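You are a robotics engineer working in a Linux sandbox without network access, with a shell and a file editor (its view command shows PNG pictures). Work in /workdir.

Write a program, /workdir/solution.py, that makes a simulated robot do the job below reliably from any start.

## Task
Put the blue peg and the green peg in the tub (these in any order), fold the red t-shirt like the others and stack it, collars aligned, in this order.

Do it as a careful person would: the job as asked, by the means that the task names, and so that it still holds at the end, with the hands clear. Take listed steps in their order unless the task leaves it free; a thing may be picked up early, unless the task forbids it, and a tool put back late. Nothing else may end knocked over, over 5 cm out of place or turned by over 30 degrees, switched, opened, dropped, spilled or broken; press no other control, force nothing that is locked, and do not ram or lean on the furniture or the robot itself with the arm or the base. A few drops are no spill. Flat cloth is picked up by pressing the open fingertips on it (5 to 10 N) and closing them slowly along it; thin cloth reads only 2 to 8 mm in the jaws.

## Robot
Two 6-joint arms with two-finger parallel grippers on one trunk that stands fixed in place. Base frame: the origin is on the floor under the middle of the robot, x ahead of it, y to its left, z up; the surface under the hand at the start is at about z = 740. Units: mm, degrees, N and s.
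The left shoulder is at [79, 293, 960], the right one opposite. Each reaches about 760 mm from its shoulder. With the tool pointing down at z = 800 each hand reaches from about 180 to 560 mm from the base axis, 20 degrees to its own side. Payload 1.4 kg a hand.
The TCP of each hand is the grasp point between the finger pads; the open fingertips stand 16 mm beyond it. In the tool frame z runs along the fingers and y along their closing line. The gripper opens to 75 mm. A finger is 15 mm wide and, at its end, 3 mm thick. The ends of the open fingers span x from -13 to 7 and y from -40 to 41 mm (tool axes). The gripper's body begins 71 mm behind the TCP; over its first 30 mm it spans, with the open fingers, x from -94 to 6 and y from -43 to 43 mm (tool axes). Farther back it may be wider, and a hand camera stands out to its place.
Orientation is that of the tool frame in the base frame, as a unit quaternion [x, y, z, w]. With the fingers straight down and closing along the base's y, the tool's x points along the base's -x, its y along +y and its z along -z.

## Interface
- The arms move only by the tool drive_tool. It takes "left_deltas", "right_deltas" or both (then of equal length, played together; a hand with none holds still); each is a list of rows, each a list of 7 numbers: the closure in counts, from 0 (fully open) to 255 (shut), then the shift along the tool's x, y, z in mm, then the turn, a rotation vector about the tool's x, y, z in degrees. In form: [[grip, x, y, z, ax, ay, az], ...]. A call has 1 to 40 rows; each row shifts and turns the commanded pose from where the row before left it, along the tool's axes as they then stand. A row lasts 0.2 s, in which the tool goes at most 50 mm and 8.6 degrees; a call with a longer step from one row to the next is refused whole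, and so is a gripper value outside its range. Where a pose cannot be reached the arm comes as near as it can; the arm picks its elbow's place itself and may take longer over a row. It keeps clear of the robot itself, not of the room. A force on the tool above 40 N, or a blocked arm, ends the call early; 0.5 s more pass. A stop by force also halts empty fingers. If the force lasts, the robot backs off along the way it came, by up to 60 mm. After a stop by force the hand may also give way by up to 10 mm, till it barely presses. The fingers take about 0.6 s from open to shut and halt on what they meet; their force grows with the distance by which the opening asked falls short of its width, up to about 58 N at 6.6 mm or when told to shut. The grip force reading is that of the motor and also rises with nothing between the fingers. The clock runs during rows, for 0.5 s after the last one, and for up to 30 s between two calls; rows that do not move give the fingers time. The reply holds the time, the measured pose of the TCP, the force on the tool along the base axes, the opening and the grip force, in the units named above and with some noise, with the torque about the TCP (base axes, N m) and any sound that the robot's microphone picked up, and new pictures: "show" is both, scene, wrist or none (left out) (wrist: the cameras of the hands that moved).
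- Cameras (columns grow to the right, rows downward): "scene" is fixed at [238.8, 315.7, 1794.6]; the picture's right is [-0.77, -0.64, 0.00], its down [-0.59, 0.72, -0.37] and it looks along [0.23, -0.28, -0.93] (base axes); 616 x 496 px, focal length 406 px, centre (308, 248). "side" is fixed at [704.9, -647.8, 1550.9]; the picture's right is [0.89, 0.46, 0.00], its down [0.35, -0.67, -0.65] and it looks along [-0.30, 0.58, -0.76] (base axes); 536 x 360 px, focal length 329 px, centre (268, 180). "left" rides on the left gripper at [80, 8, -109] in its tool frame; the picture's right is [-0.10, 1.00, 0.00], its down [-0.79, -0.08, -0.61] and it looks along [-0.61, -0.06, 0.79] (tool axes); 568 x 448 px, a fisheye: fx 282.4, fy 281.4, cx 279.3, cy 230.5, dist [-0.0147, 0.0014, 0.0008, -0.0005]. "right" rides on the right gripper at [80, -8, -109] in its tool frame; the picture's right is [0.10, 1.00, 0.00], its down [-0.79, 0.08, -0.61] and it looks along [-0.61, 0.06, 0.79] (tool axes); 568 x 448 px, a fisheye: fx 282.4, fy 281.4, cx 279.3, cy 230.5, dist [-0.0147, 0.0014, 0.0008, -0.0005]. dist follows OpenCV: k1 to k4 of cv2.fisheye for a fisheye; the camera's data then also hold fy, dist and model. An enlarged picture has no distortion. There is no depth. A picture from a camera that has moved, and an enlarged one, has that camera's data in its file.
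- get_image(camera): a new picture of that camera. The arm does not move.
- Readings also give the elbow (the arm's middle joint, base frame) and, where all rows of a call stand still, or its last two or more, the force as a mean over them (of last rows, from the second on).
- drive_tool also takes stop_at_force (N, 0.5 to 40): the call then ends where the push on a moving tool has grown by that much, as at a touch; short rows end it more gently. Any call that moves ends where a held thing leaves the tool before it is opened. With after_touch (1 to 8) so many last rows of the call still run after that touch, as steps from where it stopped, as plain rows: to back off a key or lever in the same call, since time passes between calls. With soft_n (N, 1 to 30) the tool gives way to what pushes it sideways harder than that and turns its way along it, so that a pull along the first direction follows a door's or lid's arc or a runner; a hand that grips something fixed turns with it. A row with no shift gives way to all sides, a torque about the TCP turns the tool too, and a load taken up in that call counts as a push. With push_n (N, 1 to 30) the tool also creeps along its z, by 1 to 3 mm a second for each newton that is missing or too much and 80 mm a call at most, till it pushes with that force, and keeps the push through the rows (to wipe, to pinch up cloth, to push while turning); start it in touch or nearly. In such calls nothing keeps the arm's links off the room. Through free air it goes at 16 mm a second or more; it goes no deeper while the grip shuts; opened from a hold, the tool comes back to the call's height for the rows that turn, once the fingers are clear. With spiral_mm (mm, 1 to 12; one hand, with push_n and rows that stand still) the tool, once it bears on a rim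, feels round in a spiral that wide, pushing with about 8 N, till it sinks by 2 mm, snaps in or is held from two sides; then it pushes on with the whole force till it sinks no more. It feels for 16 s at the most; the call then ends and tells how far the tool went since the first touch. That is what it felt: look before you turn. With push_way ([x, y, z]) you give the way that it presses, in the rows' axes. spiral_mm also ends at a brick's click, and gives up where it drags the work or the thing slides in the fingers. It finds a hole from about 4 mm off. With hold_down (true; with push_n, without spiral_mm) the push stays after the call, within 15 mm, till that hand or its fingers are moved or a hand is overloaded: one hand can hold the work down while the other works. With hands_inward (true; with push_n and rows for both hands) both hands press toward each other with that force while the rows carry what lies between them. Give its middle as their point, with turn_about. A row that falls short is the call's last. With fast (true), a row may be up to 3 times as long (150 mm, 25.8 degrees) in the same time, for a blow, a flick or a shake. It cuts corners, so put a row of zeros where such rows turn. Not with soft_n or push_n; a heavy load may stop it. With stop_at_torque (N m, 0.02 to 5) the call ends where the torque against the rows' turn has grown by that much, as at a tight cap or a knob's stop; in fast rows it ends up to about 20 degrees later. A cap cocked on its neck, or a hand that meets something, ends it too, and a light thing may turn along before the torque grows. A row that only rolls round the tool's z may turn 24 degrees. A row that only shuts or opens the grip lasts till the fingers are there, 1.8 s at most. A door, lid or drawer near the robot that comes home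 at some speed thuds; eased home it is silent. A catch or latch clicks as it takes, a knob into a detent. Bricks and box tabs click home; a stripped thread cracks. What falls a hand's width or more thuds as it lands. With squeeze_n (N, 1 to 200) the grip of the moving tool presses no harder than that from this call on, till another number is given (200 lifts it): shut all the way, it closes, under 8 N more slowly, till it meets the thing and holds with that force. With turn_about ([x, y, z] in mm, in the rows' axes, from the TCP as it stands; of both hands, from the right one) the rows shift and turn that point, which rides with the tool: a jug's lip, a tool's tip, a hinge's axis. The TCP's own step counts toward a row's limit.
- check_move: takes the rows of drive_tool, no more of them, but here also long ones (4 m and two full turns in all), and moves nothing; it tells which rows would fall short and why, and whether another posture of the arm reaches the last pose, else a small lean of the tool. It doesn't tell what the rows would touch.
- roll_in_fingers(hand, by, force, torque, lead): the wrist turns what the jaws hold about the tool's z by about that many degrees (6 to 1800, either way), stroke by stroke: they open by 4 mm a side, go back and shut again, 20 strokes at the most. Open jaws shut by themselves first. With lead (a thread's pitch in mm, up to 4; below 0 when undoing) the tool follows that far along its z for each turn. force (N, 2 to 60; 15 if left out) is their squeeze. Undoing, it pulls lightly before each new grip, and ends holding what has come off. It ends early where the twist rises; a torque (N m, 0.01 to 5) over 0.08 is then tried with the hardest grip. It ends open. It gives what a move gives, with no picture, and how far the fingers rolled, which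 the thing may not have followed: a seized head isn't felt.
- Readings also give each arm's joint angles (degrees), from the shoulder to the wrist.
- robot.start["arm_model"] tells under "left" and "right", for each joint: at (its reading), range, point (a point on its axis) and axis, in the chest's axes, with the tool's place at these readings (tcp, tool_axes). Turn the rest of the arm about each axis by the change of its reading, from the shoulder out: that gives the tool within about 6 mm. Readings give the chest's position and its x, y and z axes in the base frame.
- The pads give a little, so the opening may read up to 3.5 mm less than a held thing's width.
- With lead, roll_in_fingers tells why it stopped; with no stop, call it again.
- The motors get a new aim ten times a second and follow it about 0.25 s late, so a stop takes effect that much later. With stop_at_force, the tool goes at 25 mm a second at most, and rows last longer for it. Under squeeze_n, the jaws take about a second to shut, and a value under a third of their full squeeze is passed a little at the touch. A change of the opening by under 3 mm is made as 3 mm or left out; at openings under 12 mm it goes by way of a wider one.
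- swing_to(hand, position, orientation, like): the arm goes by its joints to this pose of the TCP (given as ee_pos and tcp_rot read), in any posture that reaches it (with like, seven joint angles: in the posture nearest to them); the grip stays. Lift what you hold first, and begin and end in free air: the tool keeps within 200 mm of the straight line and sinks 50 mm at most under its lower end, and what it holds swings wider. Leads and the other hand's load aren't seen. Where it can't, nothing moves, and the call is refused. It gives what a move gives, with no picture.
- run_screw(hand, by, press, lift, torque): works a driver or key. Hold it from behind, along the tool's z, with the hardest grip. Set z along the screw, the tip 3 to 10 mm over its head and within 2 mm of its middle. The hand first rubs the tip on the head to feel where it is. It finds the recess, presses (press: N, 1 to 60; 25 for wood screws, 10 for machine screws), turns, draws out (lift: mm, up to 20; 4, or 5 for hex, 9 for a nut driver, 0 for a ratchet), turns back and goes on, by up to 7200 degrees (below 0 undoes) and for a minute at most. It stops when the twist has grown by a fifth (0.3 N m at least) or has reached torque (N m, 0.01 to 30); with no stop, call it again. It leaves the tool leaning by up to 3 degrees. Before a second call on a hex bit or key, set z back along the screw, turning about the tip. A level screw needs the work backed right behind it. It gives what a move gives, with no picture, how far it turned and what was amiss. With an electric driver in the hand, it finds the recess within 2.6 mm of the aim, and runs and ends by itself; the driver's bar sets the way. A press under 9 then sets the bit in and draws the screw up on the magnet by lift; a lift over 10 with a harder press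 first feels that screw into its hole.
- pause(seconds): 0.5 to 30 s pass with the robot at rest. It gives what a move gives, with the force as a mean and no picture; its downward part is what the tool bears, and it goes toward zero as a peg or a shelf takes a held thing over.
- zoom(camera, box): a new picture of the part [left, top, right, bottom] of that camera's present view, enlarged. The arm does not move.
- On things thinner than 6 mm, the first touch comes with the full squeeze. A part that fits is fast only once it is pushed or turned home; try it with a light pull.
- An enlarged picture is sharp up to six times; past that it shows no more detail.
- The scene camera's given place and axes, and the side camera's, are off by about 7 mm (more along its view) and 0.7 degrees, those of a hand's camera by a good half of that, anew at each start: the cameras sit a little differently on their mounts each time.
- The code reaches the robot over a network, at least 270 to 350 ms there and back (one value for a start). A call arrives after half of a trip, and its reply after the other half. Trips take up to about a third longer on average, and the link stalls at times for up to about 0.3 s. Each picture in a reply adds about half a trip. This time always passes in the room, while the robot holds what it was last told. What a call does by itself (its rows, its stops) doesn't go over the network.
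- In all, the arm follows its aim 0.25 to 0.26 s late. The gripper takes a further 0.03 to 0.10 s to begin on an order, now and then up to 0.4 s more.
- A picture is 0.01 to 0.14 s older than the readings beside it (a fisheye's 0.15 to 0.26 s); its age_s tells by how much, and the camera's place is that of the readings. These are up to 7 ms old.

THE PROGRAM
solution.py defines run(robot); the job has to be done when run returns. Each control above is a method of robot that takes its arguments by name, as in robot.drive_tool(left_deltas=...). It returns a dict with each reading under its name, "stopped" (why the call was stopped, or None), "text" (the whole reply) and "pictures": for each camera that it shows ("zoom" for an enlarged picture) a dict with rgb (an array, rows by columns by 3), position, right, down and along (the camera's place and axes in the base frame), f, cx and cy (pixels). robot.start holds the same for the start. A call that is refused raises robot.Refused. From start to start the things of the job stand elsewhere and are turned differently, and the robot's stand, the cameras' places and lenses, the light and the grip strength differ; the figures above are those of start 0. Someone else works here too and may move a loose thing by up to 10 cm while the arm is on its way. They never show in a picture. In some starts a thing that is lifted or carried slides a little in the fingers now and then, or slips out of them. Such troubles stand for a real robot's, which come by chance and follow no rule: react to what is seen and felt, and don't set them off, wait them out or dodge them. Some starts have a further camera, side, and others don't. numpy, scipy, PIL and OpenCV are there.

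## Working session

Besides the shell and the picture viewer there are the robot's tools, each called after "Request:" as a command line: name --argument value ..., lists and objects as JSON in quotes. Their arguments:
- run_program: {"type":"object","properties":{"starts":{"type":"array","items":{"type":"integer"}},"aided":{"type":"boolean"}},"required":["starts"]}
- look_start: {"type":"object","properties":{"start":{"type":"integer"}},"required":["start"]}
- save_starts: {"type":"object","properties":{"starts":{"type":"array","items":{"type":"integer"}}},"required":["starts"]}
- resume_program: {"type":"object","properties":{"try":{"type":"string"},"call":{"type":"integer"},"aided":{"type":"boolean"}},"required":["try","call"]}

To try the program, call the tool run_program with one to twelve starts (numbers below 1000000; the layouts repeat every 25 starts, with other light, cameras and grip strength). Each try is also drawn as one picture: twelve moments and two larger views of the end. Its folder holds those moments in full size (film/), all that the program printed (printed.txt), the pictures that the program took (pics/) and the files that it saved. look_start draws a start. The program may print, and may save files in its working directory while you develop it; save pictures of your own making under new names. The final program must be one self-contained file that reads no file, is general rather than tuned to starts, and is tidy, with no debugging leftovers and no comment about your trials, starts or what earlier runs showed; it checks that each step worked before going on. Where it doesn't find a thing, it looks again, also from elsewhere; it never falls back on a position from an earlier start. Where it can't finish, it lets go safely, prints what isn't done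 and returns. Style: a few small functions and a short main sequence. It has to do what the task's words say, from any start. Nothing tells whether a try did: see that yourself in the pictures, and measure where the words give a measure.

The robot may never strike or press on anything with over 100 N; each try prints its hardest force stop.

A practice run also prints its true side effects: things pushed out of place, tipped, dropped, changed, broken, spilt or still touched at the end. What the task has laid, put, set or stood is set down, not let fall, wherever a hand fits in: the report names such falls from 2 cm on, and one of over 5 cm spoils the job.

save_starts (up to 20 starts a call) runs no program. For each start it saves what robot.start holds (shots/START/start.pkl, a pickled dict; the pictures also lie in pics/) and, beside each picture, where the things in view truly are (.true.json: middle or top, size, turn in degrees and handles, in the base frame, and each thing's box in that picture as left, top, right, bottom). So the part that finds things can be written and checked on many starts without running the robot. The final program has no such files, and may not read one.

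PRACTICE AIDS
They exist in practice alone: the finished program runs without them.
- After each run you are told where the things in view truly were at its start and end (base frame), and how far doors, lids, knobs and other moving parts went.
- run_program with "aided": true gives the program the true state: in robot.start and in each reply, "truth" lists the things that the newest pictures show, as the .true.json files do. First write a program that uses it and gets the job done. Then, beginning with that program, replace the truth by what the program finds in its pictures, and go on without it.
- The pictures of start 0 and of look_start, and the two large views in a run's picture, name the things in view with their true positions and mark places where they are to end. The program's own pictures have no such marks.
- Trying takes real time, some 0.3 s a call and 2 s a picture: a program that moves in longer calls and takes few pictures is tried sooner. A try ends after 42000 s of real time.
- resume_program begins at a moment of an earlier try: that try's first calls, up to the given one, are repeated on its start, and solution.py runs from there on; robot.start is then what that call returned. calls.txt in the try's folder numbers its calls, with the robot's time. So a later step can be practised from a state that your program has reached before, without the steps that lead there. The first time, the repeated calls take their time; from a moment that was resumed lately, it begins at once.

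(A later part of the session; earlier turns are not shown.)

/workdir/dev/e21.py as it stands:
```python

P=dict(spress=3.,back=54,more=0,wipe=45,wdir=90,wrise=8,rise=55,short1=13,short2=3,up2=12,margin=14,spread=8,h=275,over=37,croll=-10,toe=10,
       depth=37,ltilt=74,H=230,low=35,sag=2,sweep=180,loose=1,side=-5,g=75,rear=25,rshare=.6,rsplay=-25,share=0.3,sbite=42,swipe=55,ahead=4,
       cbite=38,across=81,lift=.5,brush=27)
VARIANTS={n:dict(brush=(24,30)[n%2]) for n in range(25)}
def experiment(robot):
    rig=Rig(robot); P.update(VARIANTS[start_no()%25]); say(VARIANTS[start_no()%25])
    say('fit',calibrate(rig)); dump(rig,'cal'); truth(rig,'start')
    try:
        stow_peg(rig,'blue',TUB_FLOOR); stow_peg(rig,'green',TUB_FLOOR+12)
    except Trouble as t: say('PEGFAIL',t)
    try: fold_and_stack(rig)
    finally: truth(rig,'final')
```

View /workdir/m0.png

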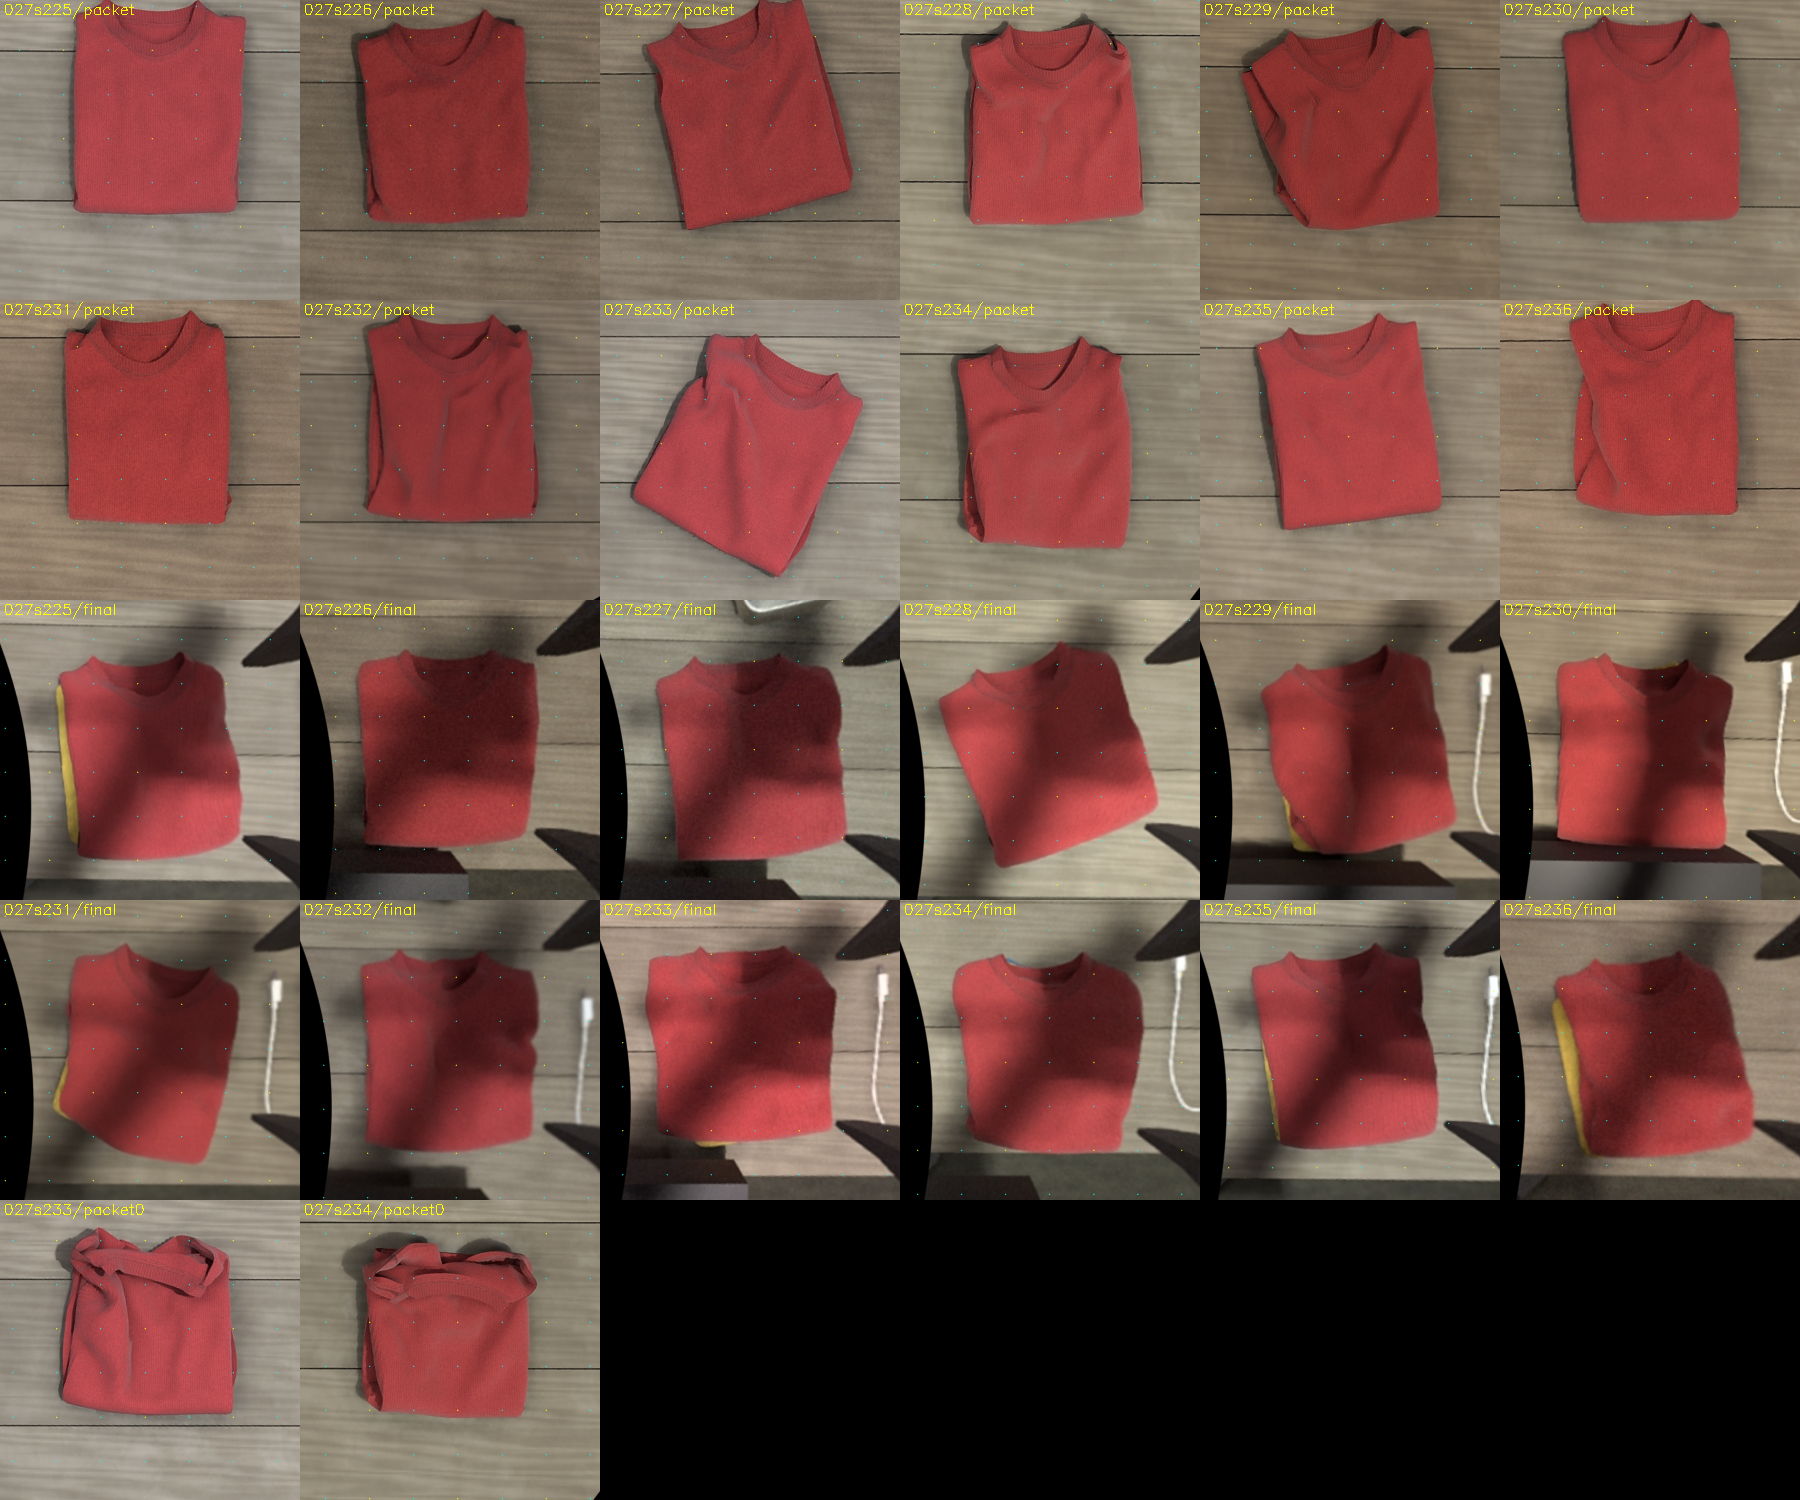

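```bash
cd /workdir/dev; wc -l core.py pegs.py cloth.py e21.py dbg.py mock.py; cat core.py
```

```text
  533 core.py
  229 pegs.py
  514 cloth.py
   13 e21.py
   66 dbg.py
   89 mock.py
 1444 total
from contextlib import suppress
from itertools import product

import cv2
import numpy as np
from scipy.ndimage import map_coordinates
from scipy.optimize import least_squares
from scipy.spatial import cKDTree
from scipy.spatial.transform import Rotation

TABLE = 740.0
CLOTH = TABLE + 4.0
MIDDLE = np.array([440.0, 0.0])
UP = np.array([0.0, 0.0, 1.0])
SIDE = {"left": 1, "right": -1}
JOINTS = [0, 1, 3, 4, 5, 6]
FRICTION_LAG = np.radians([0.2, 0.3, 0.95, 1.4, 0.85, 1.0])
LAG_PER_REACH = np.radians([0.0, 2.6, 0.0, 0.0, 0.0, 0.0]) / 1000  # rad / mm
STEADY_SAG = np.radians([0.0, 0.25, 0.1, 0.0, 0.0, 0.0])
STIFFNESS = np.array([80.0, 80.0, 80.0, 10.0, 10.0, 10.0]) * 1000  # N mm / rad
FINGERTIP = np.array([0.0, 0.0, 16.0])
OPEN, SHUT = 75.0, 0.0


class Trouble(Exception):
    """A step did not work."""


def spin(vector):
    return Rotation.from_rotvec(vector).as_matrix()


def unit(vector):
    return vector / np.linalg.norm(vector)


def turn_between(a, b):
    return Rotation.from_matrix(a.T @ b).as_rotvec()


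def along(degrees):
    return np.array([np.cos(np.radians(degrees)), np.sin(np.radians(degrees))])


def bearing(vector):
    return np.degrees(np.arctan2(vector[1], vector[0]))


def wrap(degrees, period=360):
    return (degrees + period / 2) % period - period / 2


def at(xy, z):
    return np.array([xy[0], xy[1], z], float)


def attitude(yaw, pitch=0.0, roll=0.0):
    """Fingers down, leaning by pitch towards yaw and by roll to the left of it."""
    lean = Rotation.from_euler("ZXY", [yaw, roll, -pitch], degrees=True)
    return lean.as_matrix() @ np.diag([-1.0, 1.0, -1.0])


def leaning(yaw, toward, degrees):
    """Fingers down at this yaw, then leant over to point toward a bearing."""
    return spin(at(along(toward - 90), 0) * np.radians(degrees)) @ attitude(yaw)


class Arm:
    """Kinematics of one arm, with what is known of its errors and of its present command."""

    def __init__(self, name, start):
        model, chest = start["arm_model"][name], np.array(start["chest position"])
        self.name = name
        self.zero = np.radians(model["at"])[JOINTS]
        self.limits = np.radians(model["range"])[JOINTS]
        self.limits[2, 0] = np.radians(18)
        self.points = np.array(model["point"])[JOINTS] + chest
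        axes = np.array(model["axis"])[JOINTS]
        self.axes = axes / np.linalg.norm(axes, axis=1, keepdims=True)
        self.tcp = np.array(model["tcp"]) + chest
        self.frame = Rotation.from_matrix(np.array(model["tool_axes"]).T).as_matrix()
        self.base = self.points[0, :2]
        self.joint_error, self.camera_error = np.zeros(6), np.zeros(3)
        self.read(start)
        self.restart(self.reading, OPEN)

    def read(self, reply):
        self.q = np.radians(reply[self.name + "_joint angles"])[JOINTS]
        self.width = reply[self.name + "_grip_width"]
        self.reading = (np.array(reply[self.name + "_ee_pos"]),
                        Rotation.from_quat(reply[self.name + "_tcp_rot"]).as_matrix())

    def restart(self, command, gap):
        """Go on from where the arm stands, under the given commanded TCP pose."""
        self.command, self.lead = command, np.zeros(6)
        tip, frame = self.pose()
        self.goal = dict(tip=tip, frame=frame, gap=gap, press=0.0)

    def chain(self, q):
        turns = spin(self.axes * (q - self.zero)[:, None])
        frame, shift, points, axes = np.eye(3), np.zeros(3), [], []
        for point, axis, turn in zip(self.points, self.axes, turns):
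            points.append(frame @ point + shift)
            axes.append(frame @ axis)
            shift = shift + frame @ (point - turn @ point)
            frame = frame @ turn
        return frame @ self.tcp + shift, frame @ self.frame, np.array(points), np.array(axes)

    def forward(self, q):
        """True fingertip place, tool axes and Jacobian at these joint readings."""
        tcp, frame, points, axes = self.chain(q + self.joint_error)
        tip = tcp + frame @ FINGERTIP
        return tip, frame, np.vstack([np.cross(axes, tip - points).T, axes.T])

    def pose(self):
        return self.forward(self.q)[:2]

    def inverse(self, tip, frame, q=None):
        """Joint readings that bring the fingertips nearest to the pose, and the miss in mm."""
        q = self.zero if q is None else q
        weight = np.array([1, 1, 1, 200, 200, 200])
        for _ in range(40):
            here, axes, jacobian = self.forward(q)
            miss = np.r_[tip - here, axes @ turn_between(axes, frame)] * weight
            if np.abs(miss).max() < 0.1:
                break
            jacobian = jacobian * weight[:, None]
            step = np.linalg.solve(jacobian.T @ jacobian + 100 * np.eye(6), jacobian.T @ miss)
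            q = np.clip(q + step * min(1, 0.4 / np.abs(step).max()), *self.limits.T)
        return q, np.linalg.norm(miss)

    def shortfall(self):
        """How far the fingertips stand from their goal, as far as friction explains it."""
        return np.clip(self.goal["tip"] - self.pose()[0], -10, 10)

    def reaches(self, tip, frame, elbow=32):
        q, miss = self.inverse(tip, frame)
        room = np.minimum(q - self.limits[:, 0], self.limits[:, 1] - q)
        return miss < 1 and q[2] > np.radians(elbow) and room.min() > np.radians(3)

    def least_lean(self, tips, yaw, toward=None, least=0):
        """Tool axes with this yaw, leaning as little as brings all these places into easy reach."""
        for degrees in range(least, 56, 2):
            frame = leaning(yaw, yaw if toward is None else toward, degrees)
            if all(self.reaches(tip, frame) for tip in tips):
                return frame
        raise Trouble(f"the {self.name} hand cannot reach {tips[0].round()}")

    def way_up(self):
        """A place well above the table that the hand reaches with its present tool axes."""
        tip, frame = self.goal["tip"], self.goal["frame"]
        for height, pull in product((max(tip[2], 885), 850, 820), range(0, 200, 20)):
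            place = at(tip[:2] + pull * unit(self.base - tip[:2]), height)
            if self.reaches(place, frame, elbow=26):
                return place
        return tip

    def commands(self, goals):
        """TCP poses to command so that the soft, sticky joints follow these goals."""
        q, poses = self.q, []
        for goal in goals:
            target, miss = self.inverse(goal["tip"], goal["frame"], q)
            if miss > 16:
                raise Trouble(f"the {self.name} hand cannot reach {goal['tip'].round()}")
            travel = target - q
            share = np.minimum(1, (travel / np.radians(0.4)) ** 2)
            self.lead = self.lead + share * (np.sign(travel) - self.lead)
            q = target
            lag = FRICTION_LAG + LAG_PER_REACH * np.linalg.norm(self.chain(q)[2][4, :2] - self.base)
            push = -goal["press"] * self.forward(q)[2][2] / STIFFNESS
            self.aim = np.clip(q + self.lead * lag - STEADY_SAG + push, *self.limits.T)
            poses.append(self.chain(self.aim)[:2])
        return poses


def blend(a, b, share):
    goal = {key: a[key] + (b[key] - a[key]) * share for key in ("tip", "gap", "press")}
    return dict(goal, frame=a["frame"] @ spin(turn_between(a["frame"], b["frame"]) * share))


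class Rig:
    """The robot, driven by fingertip goals in the calibrated frame."""

    def __init__(self, robot):
        self.robot = robot
        self.arms = {name: Arm(name, robot.start) for name in SIDE}
        self.left, self.right = self.arms["left"], self.arms["right"]
        self.scene = robot.start["pictures"].get("scene") or robot.get_image(camera="scene")["pictures"]["scene"]
        self.scene_error = np.zeros(6)
        self.parked = set()

    def take(self, reply):
        for arm in self.arms.values():
            arm.read(reply)
        self.reply = reply
        return reply

    def move(self, routes, step=35.0, **options):
        """Lead each arm through its keys (changes of tip, frame, gap, press; rows), in step."""
        goals, last = {arm: [] for arm in routes}, {arm: arm.goal for arm in routes}
        for keys in zip(*routes.values()):
            ends = {arm: {**last[arm], "rows": 1, **key} for arm, key in zip(routes, keys)}
            count = max(max(end["rows"], np.linalg.norm(end["tip"] - last[arm]["tip"]) / end.get("step", step),
                            np.degrees(np.linalg.norm(turn_between(last[arm]["frame"], end["frame"]))) / 6.5)
                        for arm, end in ends.items())
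            count = int(np.ceil(count))
            for arm, end in ends.items():
                goals[arm] += [blend(last[arm], end, (i + 1) / count) for i in range(count)]
                last[arm] = goals[arm][-1]
        poses = {arm: arm.commands(goals[arm]) for arm in routes}
        for arm in routes:
            arm.goal = last[arm]
        return self.play(poses, goals, options)

    def play(self, poses, goals, options):
        rows = {arm: [] for arm in poses}
        for i in range(len(next(iter(poses.values())))):
            parts = max(max(np.linalg.norm(poses[arm][i][0] - arm.command[0]) / 49,
                            np.degrees(np.linalg.norm(turn_between(arm.command[1], poses[arm][i][1]))) / 8.5, 1)
                        for arm in poses)
            parts = int(np.ceil(parts))
            for arm in poses:
                (place, frame), (end, end_frame) = arm.command, poses[arm][i]
                turn = turn_between(frame, end_frame) / parts
                grip = int(round(255 * (1 - goals[arm][i]["gap"] / OPEN)))
                for k in range(parts):
                    shift = (frame @ spin(turn * k)).T @ (end - place) / parts
                    rows[arm].append([grip, *shift.tolist(), *np.degrees(turn).tolist()])
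                arm.command = poses[arm][i]
                self.parked.discard(arm)
        total = len(next(iter(rows.values())))
        for first in range(0, total, 40):
            deltas = {arm.name + "_deltas": rows[arm][first:first + 40] for arm in rows}
            reply = self.take(self.robot.drive_tool(**deltas, **(options if first + 40 >= total else {})))
            if reply["stopped"]:
                for arm in rows:
                    arm.restart(arm.reading, arm.goal["gap"])
                raise Trouble(reply["stopped"])
            if "out of reach" in reply["text"]:
                for arm in rows:
                    arm.restart(arm.reading, arm.goal["gap"])
                    with suppress(Trouble):
                        self.swing(arm, *arm.pose())
                raise Trouble("a hand fell short of its way")
        return reply

    def swing(self, arm, tip, frame):
        tcp, axes = arm.chain(arm.inverse(tip, frame)[0])[:2]
        for _ in range(3):
            with suppress(self.robot.Refused):
                self.take(self.robot.swing_to(hand=arm.name, position=tcp.tolist(),
                                              orientation=Rotation.from_matrix(axes).as_quat().tolist()))
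                arm.restart((tcp, axes), arm.goal["gap"])
                return self.parked.discard(arm)
            say('REFUSED')
            self.robot.pause(seconds=1)
        raise Trouble(f"the {arm.name} arm finds no way to {tip.round()}")

    def park(self, *arms):
        """Swing the arms out to the sides, clear of the scene camera's view of the table."""
        for arm in arms or self.arms.values():
            if arm not in self.parked:
                side = SIDE[arm.name]
                self.swing(arm, at(arm.base + 300 * along(80 * side), 960), attitude(80 * side))
                self.parked.add(arm)

    def approach(self, arm, xy):
        """Bring a parked arm over the table, short of a place."""
        if arm in self.parked:
            heading = bearing(xy - arm.base)
            reach = np.clip(np.linalg.norm(xy - arm.base), 300, 380)
            self.swing(arm, at(arm.base + reach * along(heading), 900), attitude(heading))

    def retreat(self, *arms):
        """Draw the hands up and back, and park them."""
        self.move({arm: [dict(tip=arm.way_up())] for arm in arms}, step=45)
        self.park(*arms)

    def together(self, *stages, **options):
        """Move through stages, each of which holds one key for every arm that takes part."""
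        return self.move({arm: [stage[arm] for stage in stages] for arm in stages[0]}, **options)

    def touch_down(self, stage):
        """Lower the hands from above till they press lightly. Gives how much higher each met the floor."""
        self.move({arm: [dict(key, tip=key["tip"] + 22 * UP), dict(key, step=8), dict(press=5.0, rows=2)]
                   for arm, key in stage.items()})
        return {arm: -arm.shortfall()[2] for arm in stage}

    def look(self, centre, radius):
        """An enlarged scene picture of the table round this place."""
        corners = [at(centre + radius * along(a), TABLE) for a in range(0, 360, 30)]
        pixels = project(self.scene, np.array(corners))
        size = np.array(self.scene["rgb"].shape[1::-1])
        box = np.r_[np.clip(pixels.min(0), 0, size - 20), np.clip(pixels.max(0), 20, size)]
        picture = self.robot.zoom(camera="scene", box=[int(b) for b in box])["pictures"]["zoom"]
        return shifted(picture, self.scene_error[:3], spin(self.scene_error[3:]))

    def peek(self, arm, *keys):
        """Move a hand, and give its camera's picture with the camera's calibrated place."""
        picture = self.move({arm: [*keys, dict(rows=2)]}, show="wrist")["pictures"][arm.name]
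        return mounted(picture, arm, arm.reading, arm.q)

    def views(self):
        """Pictures of the table: from above first, then from the hands."""
        self.park()
        yield self.look(MIDDLE, 600)
        for arm in self.arms.values():
            for heading in np.array([30, -10, -50]) * SIDE[arm.name]:
                self.swing(arm, at(arm.base + 330 * along(heading), 960), attitude(heading, 15))
                yield self.peek(arm)
            self.park(arm)

    def find(self, finder, name):
        for picture in self.views():
            if (found := finder(picture)) is not None:
                self.park()
                return found
        raise Trouble(f"{name} is nowhere to be seen")


# ---------------------------------------------------------------- cameras

def shifted(picture, shift, turn):
    axes = {key: turn @ np.array(picture[key]) for key in ("right", "down", "along")}
    return {**picture, **axes, "position": picture["position"] + shift}


def mounted(picture, arm, reading, q):
    tip, frame, _ = arm.forward(q)
    turn = frame @ reading[1].T
    place = tip + frame @ (arm.camera_error - FINGERTIP) + turn @ (picture["position"] - reading[0])
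    return shifted(picture, place - picture["position"], turn)


def project(picture, points):
    offset = points - picture["position"]
    x, y, z = (offset @ picture[key] for key in ("right", "down", "along"))
    if picture.get("model") == "fisheye":
        radius = np.hypot(x, y) + 1e-9
        angle = np.arctan2(radius, z)
        z = radius / (angle * np.polyval([*picture["dist"][::-1], 1], angle ** 2))
    return np.stack([picture["cx"] + picture["f"] * x / z,
                     picture["cy"] + picture.get("fy", picture["f"]) * y / z], -1)


def rays(picture, pixels):
    x = (pixels[:, 0] - picture["cx"]) / picture["f"]
    y = (pixels[:, 1] - picture["cy"]) / picture.get("fy", picture["f"])
    z = np.ones_like(x)
    if picture.get("model") == "fisheye":
        angle = radius = np.hypot(x, y) + 1e-9
        for _ in range(4):
            angle = radius / np.polyval([*picture["dist"][::-1], 1], angle ** 2)
        z = radius / np.tan(angle)
    directions = np.c_[x, y, z] @ np.array([picture["right"], picture["down"], picture["along"]])
    return directions / np.linalg.norm(directions, axis=1, keepdims=True)


def on_plane(picture, pixels, height):
    directions = rays(picture, pixels)
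    drop = np.minimum(directions[:, 2:], -1e-3)
    return (picture["position"] + directions * (height - picture["position"][2]) / drop)[:, :2]


def top_view(picture, centre, radius, height, pitch):
    """Colours on a level square round a place, rows along x and columns along y."""
    steps = np.arange(-radius, radius + pitch / 2, pitch)
    x, y = np.meshgrid(centre[0] + steps, centre[1] + steps, indexing="ij")
    pixels = project(picture, np.dstack([x, y, np.full_like(x, height)])).astype(np.float32)
    return cv2.remap(np.ascontiguousarray(picture["rgb"]), pixels, None, cv2.INTER_LINEAR), np.dstack([x, y])


def channels(picture):
    return cv2.split(cv2.GaussianBlur(picture["rgb"].astype(np.float32), (0, 0), 0.8) + 4)


def redness(picture):
    r, g, b = channels(picture)
    return (r - np.maximum(g, 0.8 * b)) / (r + g) - np.maximum(0, (g - b) / (r + g))


def yellowness(picture):
    r, g, b = channels(picture)
    return (np.minimum(r, 1.3 * g) - b) / (r + b)


def contours(mask):
    found = cv2.findContours(mask.astype(np.uint8), cv2.RETR_EXTERNAL, cv2.CHAIN_APPROX_NONE)[0]
    return [c[:, 0].astype(float) for c in sorted(found, key=cv2.contourArea, reverse=True)]


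def red_contour(picture):
    red, light = redness(picture) > 0.24, channels(picture)[0]
    if not red.any():
        raise Trouble("the red t-shirt is not in view")
    return contours(red & (light > 0.25 * np.percentile(light[red], 90)))[0]


def area(outline):
    return cv2.contourArea(outline.astype(np.float32))


def centroid(outline):
    m = cv2.moments(outline.astype(np.float32))
    return np.array([m["m10"], m["m01"]]) / m["m00"]


class Frame:
    """Plane coordinates: u along the heading, v to the left of it."""

    def __init__(self, origin, yaw):
        self.origin, self.yaw = np.array(origin, float), yaw
        self.axes = np.array([along(yaw), along(yaw + 90)])

    def local(self, points):
        return (points - self.origin) @ self.axes.T

    def world(self, u, v):
        return self.origin + np.array([u, v]) @ self.axes


def boxed(outline, yaw):
    """Middle frame and size of the rectangle with this heading round an outline."""
    frame = Frame([0, 0], yaw)
    local = frame.local(outline)
    return Frame(frame.world(*(local.min(0) + local.max(0)) / 2), yaw), np.ptp(local, axis=0)


def mirror_axis(outline):
    """Frame at the centroid of an outline, along its best axis of symmetry."""
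    centre, tree = centroid(outline), cKDTree(outline)

    def misfit(yaw):
        frame = Frame(centre, yaw)
        return tree.query(centre + frame.local(outline[::4]) * [1, -1] @ frame.axes)[0].mean()

    rough = min(range(-90, 90, 3), key=misfit)
    return Frame(centre, min(np.arange(rough - 3, rough + 3, 0.2), key=misfit))


def flat_shirt(outline):
    """Frame of a flat shirt (origin at the collar, u to the hem), with its outline in it."""
    frame = mirror_axis(outline)
    u, v = frame.local(outline).T
    if u[np.abs(v).argmax()] > 0:
        frame, u = Frame(frame.origin, wrap(frame.yaw + 180)), -u
    frame = Frame(frame.world(u.min(), 0), frame.yaw)
    return frame, frame.local(outline)


# ---------------------------------------------------------------- calibration

def edge_pixels(picture):
    """Points of the shirt's outline where it borders on bare table."""
    pixels = red_contour(picture)
    cols, rows = pixels.astype(int).T
    down, right = np.gradient(cv2.GaussianBlur(redness(picture), (0, 0), 1.5))
    outward = -np.c_[right[rows, cols], down[rows, cols]]
    outward /= np.linalg.norm(outward, axis=1, keepdims=True) + 1e-9
    size = np.array(picture["rgb"].shape[1::-1])
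    beyond = np.clip(pixels + 5 * outward, 0, size - 1).astype(int)
    r, g, b = cv2.GaussianBlur(picture["rgb"], (0, 0), 1)[beyond[:, 1], beyond[:, 0]].astype(float).T
    clear = (r > 55) & (r > 1.03 * b) & (r < 1.5 * g) & (pixels.min(1) > 5) & ((size - pixels).min(1) > 6)
    return (pixels + 0.5 * outward)[clear]


def fit_errors(rig, overview, views):
    """Fit camera and joint errors so that all pictures agree on the shirt's outline."""
    margin = 150
    mask = np.zeros(np.add(overview["rgb"].shape[:2], 2 * margin), np.uint8)
    cv2.fillPoly(mask, [red_contour(overview).astype(np.int32) + margin], 1)
    distance = cv2.distanceTransform(1 - mask, cv2.DIST_L2, 5) - cv2.distanceTransform(mask, cv2.DIST_L2, 5)
    distance = cv2.GaussianBlur(distance - 0.5 * np.sign(distance), (0, 0), 1)
    distance *= (overview["position"][2] - TABLE) / overview["f"]
    spread = np.r_[5, 5, 8, np.radians([0.5] * 3), np.tile(np.r_[np.radians([0.5, 0.3, 0.4, 2, 2, 2]), 3.5, 3.5, 3.5], 2)]

    def residuals(x, scale):
        errors = x * spread
        rig.scene_error = errors[:6]
        for arm, own in zip(rig.arms.values(), errors[6:].reshape(2, 9)):
            arm.joint_error, arm.camera_error = own[:6], own[6:]
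        scene, misses = shifted(overview, errors[:3], spin(errors[3:6])), []
        for arm, reading, q, picture, pixels, weights in views:
            points = on_plane(mounted(picture, arm, reading, q), pixels, CLOTH)
            seen = project(scene, np.c_[points, np.full(len(points), CLOTH)]) + margin
            misses.append(weights * map_coordinates(distance, seen.T[::-1], order=1, mode="nearest"))
        misses = np.concatenate(misses)
        return np.r_[np.sign(misses) * scale * np.sqrt(np.log1p((misses / scale) ** 2)) / 3, x]

    x = np.zeros(len(spread))
    for scale in (6.0, 1.5):
        x = least_squares(residuals, x, args=(scale,), max_nfev=12).x
    return 3 * np.median(np.abs(residuals(x, 1e3)[:-len(x)]))


def calibrate(rig):
    rig.park()
    overview = rig.look(MIDDLE, 400)
    shirt, _ = flat_shirt(on_plane(overview, red_contour(overview), CLOTH))
    views = []
    for arm in rig.arms.values():
        side = SIDE[arm.name]
        rig.swing(arm, at(arm.base + [320, 0], 920), attitude(0))
        for u, v, z, yaw in ((200, 230, 850, 0), (350, 130, 810, 0), (230, 30, 810, -20),
                             (130, -140, 810, -55), (70, 70, 830, -80), (120, 170, 880, -40)):
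            tip = at(shirt.world(u, v * side), z)
            try:
                frame = arm.least_lean([tip], yaw * side, least=6)
                rig.move({arm: [dict(tip=tip, frame=frame), dict(rows=2)]}, show="wrist")
            except Trouble:
                continue
            picture = rig.reply["pictures"][arm.name]
            pixels = edge_pixels(picture)[::5]
            steepness = -rays(picture, pixels)[:, 2]
            pixels, steepness = pixels[steepness > 0.2], steepness[steepness > 0.2]
            blur = (picture["position"][2] - TABLE) / steepness ** 2 / picture["f"]
            views.append((arm, arm.reading, arm.q, picture, pixels, 1 / (1 + blur)))
        rig.park(arm)
    return fit_errors(rig, overview, views)


def follow(frame, marks, outline):
    """Move the frame so that the marks (in its coordinates) lie on the outline again."""
    tree = cKDTree(outline)

    def misses(x):
        moved = Frame(frame.origin + x[:2], frame.yaw + x[2] / 4)
        return np.r_[tree.query(moved.origin + marks @ moved.axes, k=2)[0].mean(1), 0.05 * x]

    x = np.zeros(3)
    for scale in (10.0, 2.0):
        x = least_squares(misses, x + 1e-3, loss="cauchy", f_scale=scale, x_scale=5, diff_step=None).x
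    return Frame(frame.origin + x[:2], frame.yaw + x[2] / 4)
```

```bash
cd /workdir/dev; cat pegs.py; cat e21.py; cat dbg.py; cat mk.sh
```

```text
# ---------------------------------------------------------------- pegs

PEG_LENGTH, PEG_HEIGHT = 82.0, 15.0
TUB_SIZE, TUB_RIM, TUB_FLOOR = np.array([130.0, 100.0]), TABLE + 50, TABLE + 4
CARRY = TUB_RIM + 30
PEG_GAP, PEG_SQUEEZE = 50.0, 15
RELAY = np.array([400.0, 0.0])


def tint(picture, colour):
    r, g, b = channels(picture)
    own, other = (b, g) if colour == "blue" else (g, b)
    return (own - np.maximum(r, other)) / own


def covered(picture, measure, level, place):
    """Whether there is cloth of a colour round a place."""
    return np.mean(measure(dict(rgb=top_view(picture, place, 40, TABLE + 10, 2.0)[0])) > level) > 0.1


def find_peg(picture, colour, centre=MIDDLE, radius=650, tolerance=2.2):
    """Frame along the peg of this colour, or None."""
    rgb, places = top_view(picture, centre, radius + 50, TABLE + PEG_HEIGHT / 2, 1.5)
    strength, best = tint(dict(rgb=rgb), colour), (tolerance, None)
    for level in (0.35, 0.25, 0.17, 0.1, 0.0, -0.2):
        _, labels, stats, _ = cv2.connectedComponentsWithStats((strength > level).astype(np.uint8))
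        for label in np.flatnonzero((stats[:, 4] > 200) & (stats[:, 2:4].max(1) < 75)):
            blob = (labels == label).astype(np.uint8)
            ring = cv2.dilate(blob, np.ones((15, 15))) - cv2.dilate(blob, np.ones((7, 7)))
            own, around = np.percentile(strength[blob > 0], 80), np.percentile(strength[ring > 0], 80)
            points = places[blob > 0]
            frame, size = boxed(points, bearing(np.linalg.svd(points - points.mean(0), full_matrices=False)[2][0]))
            misfit = abs(size[0] - PEG_LENGTH) / 8 + abs(size[1] - 26) / 12 + max(0, 0.3 - own + around) * 8
            near = np.linalg.norm(frame.origin - centre) < radius and 150 < frame.origin[0] < 850
            if misfit < best[0] and own > 0.08 and near and not covered(picture, yellowness, 0.28, frame.origin):
                best = misfit, frame
    return best[1]


def find_tub(picture, centre=MIDDLE, radius=550):
    """Frame along the tub, known by its bright rim, or None."""
    rgb, places = top_view(picture, centre, radius + 90, TUB_RIM, 2.0)
    light = np.log(cv2.GaussianBlur(rgb.astype(np.float32), (0, 0), 0.7).min(2) + 10)
    seen = cv2.erode((rgb.max(2) > 12).astype(np.uint8), np.ones((7, 7)))
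    slopes = np.dstack(np.gradient(light)) * seen[..., None]
    slopes = (slopes / (np.linalg.norm(slopes, axis=2, keepdims=True) + 0.03)).astype(np.float32)
    grid = np.dstack(np.mgrid[-90:91:2, -90:91:2])
    best = 0.38, None
    for yaw in range(-180, 0, 3):
        corner = np.abs(Frame([0, 0], yaw).local(grid)) - TUB_SIZE / 2 + 20
        outside = np.linalg.norm(np.maximum(corner, 0), axis=2) + np.minimum(corner.max(2), 0) - 20
        rim = np.exp(-((outside + 1.5) / 3) ** 2) + 0.7 / (1 + np.exp(np.clip(outside, -30, 30)))
        pattern = np.dstack(np.gradient(rim)).astype(np.float32)
        match = cv2.matchTemplate(slopes, pattern, cv2.TM_CCORR) / np.linalg.norm(pattern, axis=2).sum()
        row, column = np.unravel_index(match.argmax(), match.shape)
        if match[row, column] > best[0]:
            best = match[row, column], Frame(places[row + 45, column + 45], yaw)
    say('tub',best[0])
    return best[1]


def same_place(a, b):
    return np.linalg.norm(a.origin - b.origin) < 15 and abs(wrap(a.yaw - b.yaw, 180)) < 15


def aligned(frame, yaw):
    """The same frame, headed whichever of its two ways lies nearer to yaw."""
    return Frame(frame.origin, yaw + wrap(frame.yaw - yaw, 180))


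def low_tip(xy, floor, frame, gap):
    """The fingertips' place at which the lower one just clears the floor."""
    return at(xy, floor + 2 + gap / 2 * abs(frame[2, 1]) + 8 * abs(frame[2, 0]))


def grip_axes(arm, xy, yaw, spare=0, veer=0):
    """Tool axes for working at a place or a little beyond it, with the jaws closing across a direction."""
    heading = bearing(xy - arm.base)
    tips = [at(xy, TABLE), at(xy + spare * along(heading), CARRY + 10)]
    return arm.least_lean(tips, yaw, heading + veer)


def peg_axes(arm, peg):
    """Tool axes and opening for a peg. Far out the jaws stay level, and turn a crosswise peg as they close."""
    across, choices = peg.yaw - bearing(peg.origin - arm.base), []
    for turn, veer in product(across * np.array([0, 0.2, 0.4]), repeat=2):
        with suppress(Trouble):
            frame = grip_axes(arm, peg.origin, peg.yaw - turn, veer=veer)
            choices.append((abs(frame[2, 1]) + frame[2, 2] / 2 + abs(turn) / 250, frame, PEG_GAP + abs(turn) / 2))
    if not choices:
        raise Trouble(f"the {arm.name} hand cannot reach the peg")
    return min(choices, key=lambda choice: choice[0])[1:]


def check_held(arm):
    if arm.width < 6:
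        raise Trouble("the peg is not in the jaws")


def take_peg(rig, arm, colour, peg):
    """Grip a peg across its middle and lift it. Gives its axis in the tool's frame."""
    rig.approach(arm, peg.origin)
    for _ in range(4):
        expected = aligned(peg, bearing(peg.origin - arm.base))
        frame, gap = peg_axes(arm, expected)
        above = at(peg.origin, TABLE + 300 * (1 + frame[2, 2])) - 85 * frame[:, 2]
        picture = rig.peek(arm, dict(tip=above, frame=frame, gap=gap))
        peg = find_peg(picture, colour, peg.origin, 130, 3.2)
        if peg is None:
            raise Trouble(f"the {colour} peg is not where it was seen")
        say('peg',colour,peg.origin,round(peg.yaw),'was',expected.origin,round(expected.yaw))
        if same_place(peg, expected):
            break
    frame, gap = peg_axes(arm, aligned(peg, expected.yaw))
    floor = TABLE + rig.touch_down({arm: dict(tip=low_tip(peg.origin, TABLE, frame, gap), frame=frame, gap=gap)})[arm]
    floor += 8 if covered(picture, redness, 0.24, peg.origin) else 0
    place = peg.origin + arm.shortfall()[:2] / 2
    rig.move({arm: [dict(tip=low_tip(place, floor, frame, gap), press=0.0, rows=2),
                    dict(tip=low_tip(place, floor, frame, 22), gap=SHUT, rows=4), dict(rows=3)]}, squeeze_n=PEG_SQUEEZE)
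    rig.move({arm: [dict(tip=at(peg.origin, CARRY), step=20)]})
    check_held(arm)
    return frame.T @ unit(np.cross(frame[:, 1], UP))


def set_down(rig, arm, tip, frame):
    """Lower the held peg from above this place, let it go and rise again."""
    rig.move({arm: [dict(tip=at(tip, CARRY), frame=frame, step=30), dict(rows=1), dict(tip=tip + 14 * UP, step=12)]})
    check_held(arm)
    rig.move({arm: [dict(tip=tip + arm.shortfall(), step=6), dict(rows=1), dict(gap=34.0, rows=2), dict(rows=2)]})
    rig.move({arm: [dict(tip=at(tip, CARRY), step=15)]}, squeeze_n=200)


def pass_across(rig, colour, peg):
    """With the left hand, lay a peg where the right one can take it."""
    arm = rig.left
    take_peg(rig, arm, colour, peg)
    frame = spin(UP * np.radians(bearing(RELAY - arm.base) - bearing(peg.origin - arm.base))) @ arm.goal["frame"]
    set_down(rig, arm, low_tip(RELAY, CLOTH + 4, frame, 34), frame)
    rig.retreat(arm)


def tub_pose(arm, tub, floor, axis):
    """The lowest pose of the hand at which peg and fingers fit into the tub's opening."""
    fingers = np.array([[x, y * (20 + back / 4), -back] for back in range(0, 90, 5)
                        for x, y in product((7, -13 - 0.93 * back), (-1, 1))])
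    peg = np.array([axis * end * PEG_LENGTH / 2 + [0, side, 0] for end, side in product((-1, 1), (-12, 12))])
    poses = []
    for turn, spare in product((0, -12, 12, -25, 25), (0, 12, 25)):
        try:
            frame = grip_axes(arm, tub.origin, tub.yaw + turn, spare)
        except Trouble:
            continue
        points = np.r_[peg, fingers] @ frame.T
        for height in np.arange(floor + 5 - points[:, 2].min(), TUB_RIM, 2):
            box, size = boxed(points[height + points[:, 2] < TUB_RIM + 4, :2], tub.yaw)
            if (size < TUB_SIZE - 24).all():
                if arm.reaches(at(tub.origin - box.origin, CARRY + 20), frame, elbow=28):
                    poses.append((at(tub.origin - box.origin, height), frame))
                break
    if not poses:
        raise Trouble("the hand does not fit into the tub")
    return min(poses, key=lambda pose: pose[0][2])


def lies_in(tub, picture, colour):
    rgb, places = top_view(picture, tub.origin, 80, TUB_FLOOR + PEG_HEIGHT, 1.0)
    inside = (np.abs(tub.local(places)) < TUB_SIZE / 2).all(2) & (rgb.max(2) > 40)
    say('in tub',np.count_nonzero((tint(dict(rgb=rgb), colour) > 0.15) & inside))
    return np.count_nonzero((tint(dict(rgb=rgb), colour) > 0.15) & inside) > 200


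def put_in_tub(rig, colour, peg, tub, floor):
    """With the right hand, lay a peg in the tub. Tells whether it is seen there."""
    arm = rig.right
    axis = take_peg(rig, arm, colour, peg)
    for _ in range(4):
        heading = bearing(tub.origin - arm.base)
        expected = aligned(tub, heading)
        tip, frame = tub_pose(arm, expected, floor, axis)
        picture = rig.peek(arm, dict(tip=at(arm.base + 400 * along(heading), CARRY + 30), frame=attitude(heading), step=30),
                           dict(tip=at(tip, CARRY + 20), frame=frame, step=30))
        check_held(arm)
        tub = find_tub(picture, tub.origin, 130) or find_tub(rig.look(tub.origin, 250), tub.origin, 150) or tub
        say('TUB',tub.origin,tub.yaw,'was',expected.origin,expected.yaw,'tip',tip,frame[:,2])
        if same_place(tub, expected):
            break
    set_down(rig, arm, *tub_pose(arm, aligned(tub, expected.yaw), floor, axis))
    picture = rig.peek(arm, dict(tip=arm.way_up()))
    rig.park(arm)
    return lies_in(tub, picture, colour)


def stow_peg(rig, colour, floor):
    for _ in range(7):
        try:
            peg = rig.find(lambda picture: find_peg(picture, colour), f"the {colour} peg")
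            tub = rig.find(find_tub, "the tub")
            if (np.abs(tub.local(peg.origin)) < TUB_SIZE / 2 + 5).all():
                return
            if peg.origin[1] > 0 and np.linalg.norm(peg.origin - rig.right.base) > 520:
                pass_across(rig, colour, peg)
            elif put_in_tub(rig, colour, peg, tub, floor):
                return
        except Trouble as trouble:
            let_go_safely(rig, trouble)
    raise Trouble(f"the {colour} peg is not in the tub")


def let_go_safely(rig, trouble):
    """Set down whatever the hands still hold, open them and park the arms."""
    print("trouble:", trouble)
    say('TROUBLE',trouble)
    busy = [arm for arm in rig.arms.values() if arm not in rig.parked]
    holding = [arm for arm in busy if arm.goal["gap"] == SHUT and arm.width > 1.2]
    if holding:
        with suppress(Trouble):
            rig.move({arm: [dict(tip=at(arm.goal["tip"], TABLE + 10), press=0.0, step=10)] for arm in holding},
                     stop_at_force=14)
    for arm in busy:
        with suppress(Trouble):
            rig.move({arm: [dict(gap=34.0, press=0.0, rows=3), dict(rows=2)]}, squeeze_n=200)
        for height in range(int(arm.goal["tip"][2]) + 20, int(CARRY) + 20, 20):
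            with suppress(Trouble):
                rig.move({arm: [dict(tip=at(arm.goal["tip"], height))]})
        with suppress(Trouble):
            rig.move({arm: [dict(tip=arm.way_up())]})
        with suppress(Trouble):
            rig.park(arm)

P=dict(spress=3.,back=54,more=0,wipe=45,wdir=90,wrise=8,rise=55,short1=13,short2=3,up2=12,margin=14,spread=8,h=275,over=37,croll=-10,toe=10,
       depth=37,ltilt=74,H=230,low=35,sag=2,sweep=180,loose=1,side=-5,g=75,rear=25,rshare=.6,rsplay=-25,share=0.3,sbite=42,swipe=55,ahead=4,
       cbite=38,across=81,lift=.5,brush=27)
VARIANTS={n:dict(brush=(24,30)[n%2]) for n in range(25)}
def experiment(robot):
    rig=Rig(robot); P.update(VARIANTS[start_no()%25]); say(VARIANTS[start_no()%25])
    say('fit',calibrate(rig)); dump(rig,'cal'); truth(rig,'start')
    try:
        stow_peg(rig,'blue',TUB_FLOOR); stow_peg(rig,'green',TUB_FLOOR+12)
    except Trouble as t: say('PEGFAIL',t)
    try: fold_and_stack(rig)
    finally: truth(rig,'final')

# ---- development helpers
import os,time,pickle,sys
np.set_printoptions(precision=1,suppress=True,linewidth=200)
T0=time.time()
def say(*a):
    with open('log.txt','a') as f: print(f'[{time.time()-T0:5.0f}]',*a,file=f)
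_move=Rig.move
def _logged(self,routes,step=35.0,**o):
    f=sys._getframe(1)
    while f.f_code.co_name in ('together','peek'): f=f.f_back
    tag=f.f_code.co_name
    try: return _move(self,routes,step,**o)
    finally:
        r=self.reply
        odd=[l for l in r['text'].split('\n') if not l.startswith(('time_s','left_','right_','chest','left joints','right joints'))]
        if odd: say('TEXT',odd)
        for arm in routes:
            tip,fr=arm.pose()
            if hasattr(arm,'aim'):
              with open('lag.txt','a') as f: print(arm.name[0],round(tip[2]),arm.goal['press'],*np.degrees(np.r_[arm.q,np.radians(arm.lead),arm.aim-arm.q]).round(2),*(arm.reading[0]-arm.chain(arm.q)[0]).round(1),tag,file=f)
            say(f"{r['time_s']:6.1f}",tag,arm.name[0],'goal',arm.goal['tip'],'off',tip-arm.goal['tip'],'rot',np.degrees(turn_between(arm.goal['frame'],fr)),'F',np.array(r[arm.name+'_wrist_force']),'w',arm.width,r['stopped'] or '')
Rig.move=_logged
SIDECAM={}
def side_view(rig,c,rad,name=None):
    if 'p' not in SIDECAM:
        try: SIDECAM['p']=rig.robot.start['pictures'].get('side') or rig.robot.get_image(camera='side')['pictures']['side']
        except Exception: SIDECAM['p']=rig.scene
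    p=SIDECAM['p'];px=project(p,np.array([at(np.array(c[:2])+rad*along(a),z) for a in range(0,360,30) for z in (740,740+rad/2)]))
    size=np.array(p['rgb'].shape[1::-1]);box=np.r_[np.clip(px.min(0),0,size-20),np.clip(px.max(0),20,size)]
    return rig.robot.zoom(camera='scene' if p is rig.scene else 'side',box=[int(b) for b in box])['pictures']['zoom']
def ortho(p,z,c,rad,name,s=1.0):
    xs=np.arange(c[0]+rad,c[0]-rad,-s);ys=np.arange(c[1]+rad,c[1]-rad,-s)
    X=np.stack([*np.meshgrid(xs,ys,indexing='ij'),np.full((len(xs),len(ys)),z)],-1);uv=project(p,X).astype(np.float32)
    im=cv2.remap(np.ascontiguousarray(p['rgb'][:,:,::-1]),uv[...,0],uv[...,1],cv2.INTER_LINEAR)
    for x in range(0,1000,50):
        for y in range(-1000,1000,50): cv2.circle(im,(int((ys[0]-y)/s),int((xs[0]-x)/s)),1,(255,255,0) if x%100 or y%100 else (0,255,255),-1)
    cv2.imwrite(name+'.png',im)
COUNT=[0]
def say_picture(rig,p,c,rad,z):
    rad=min(rad,290) if rad>250 else 170; name='o%02d'%COUNT[0] if rad>250 else ('final' if z>780 else 'packet'); COUNT[0]+=1
    ortho(p,z,c,rad,name,rad/300); dump(rig,name)
def dump(rig,name,**extra):
    st=dict(scene_error=rig.scene_error.tolist(),arms={n:(a.joint_error.tolist(),a.camera_error.tolist(),a.command[0].tolist(),a.command[1].tolist(),float(a.goal['gap'])) for n,a in rig.arms.items()},parked=[a.name for a in rig.parked],t=rig.reply['time_s'],**extra)
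    with open('state_'+name+'.txt','w') as f: f.write(repr(st))
def restore(rig,st):
    rig.scene_error=np.array(st['scene_error'])
    for n,a in rig.arms.items():
        j,t,p,R,g=st['arms'][n];a.joint_error=np.array(j);a.camera_error=np.array(t);a.restart((np.array(p),np.array(R)),g)
    rig.parked={rig.arms[n] for n in st['parked']};rig.reply=rig.robot.start

TRUE={}
def truth(rig,tag):
    r=rig.robot.get_image(camera='scene'); TRUE.update({t['name']:t for t in r.get('truth') or []})
    if tag=='start' or 'red t-shirt' not in TRUE: return
    t=TRUE['red t-shirt']; y=TRUE.get('folded yellow t-shirt'); c=np.array(t.get('own_corners',t['corners'])); nk=np.array(t['neck']); m=np.array(t['centre'])
    f=Frame(y['centre'][:2],wrap(y['yaw']+90,180)) if tag=='final' and y else Frame(m[:2],0); z=782 if tag=='final' else 740
    I=lambda p:' '.join('(%d %d %d)'%(*f.local(q[:2]),q[2]-z) for q in np.atleast_2d(p))
    say('TRUTH',tag,'top',t['top_z']-z,'mid',I(m),'neck',I(nk),'hem',I(c[:2]),'slv',I(c[2:]),{k:v for k,v in t.items() if k not in('name','centre','corners','own_corners','neck','top_z','box','lies_open')} or '')
def start_no(): return int(os.getcwd().split('start')[-1].split('_')[0])

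def run(robot):
    import traceback
    try: experiment(robot)
    except Exception: say('FAILED',traceback.format_exc()[-700:])
DEBUG=False
#!/bin/bash
cd /workdir/dev; cat core.py "$@" > ../solution.py; python3 -m py_compile ../solution.py; date
```

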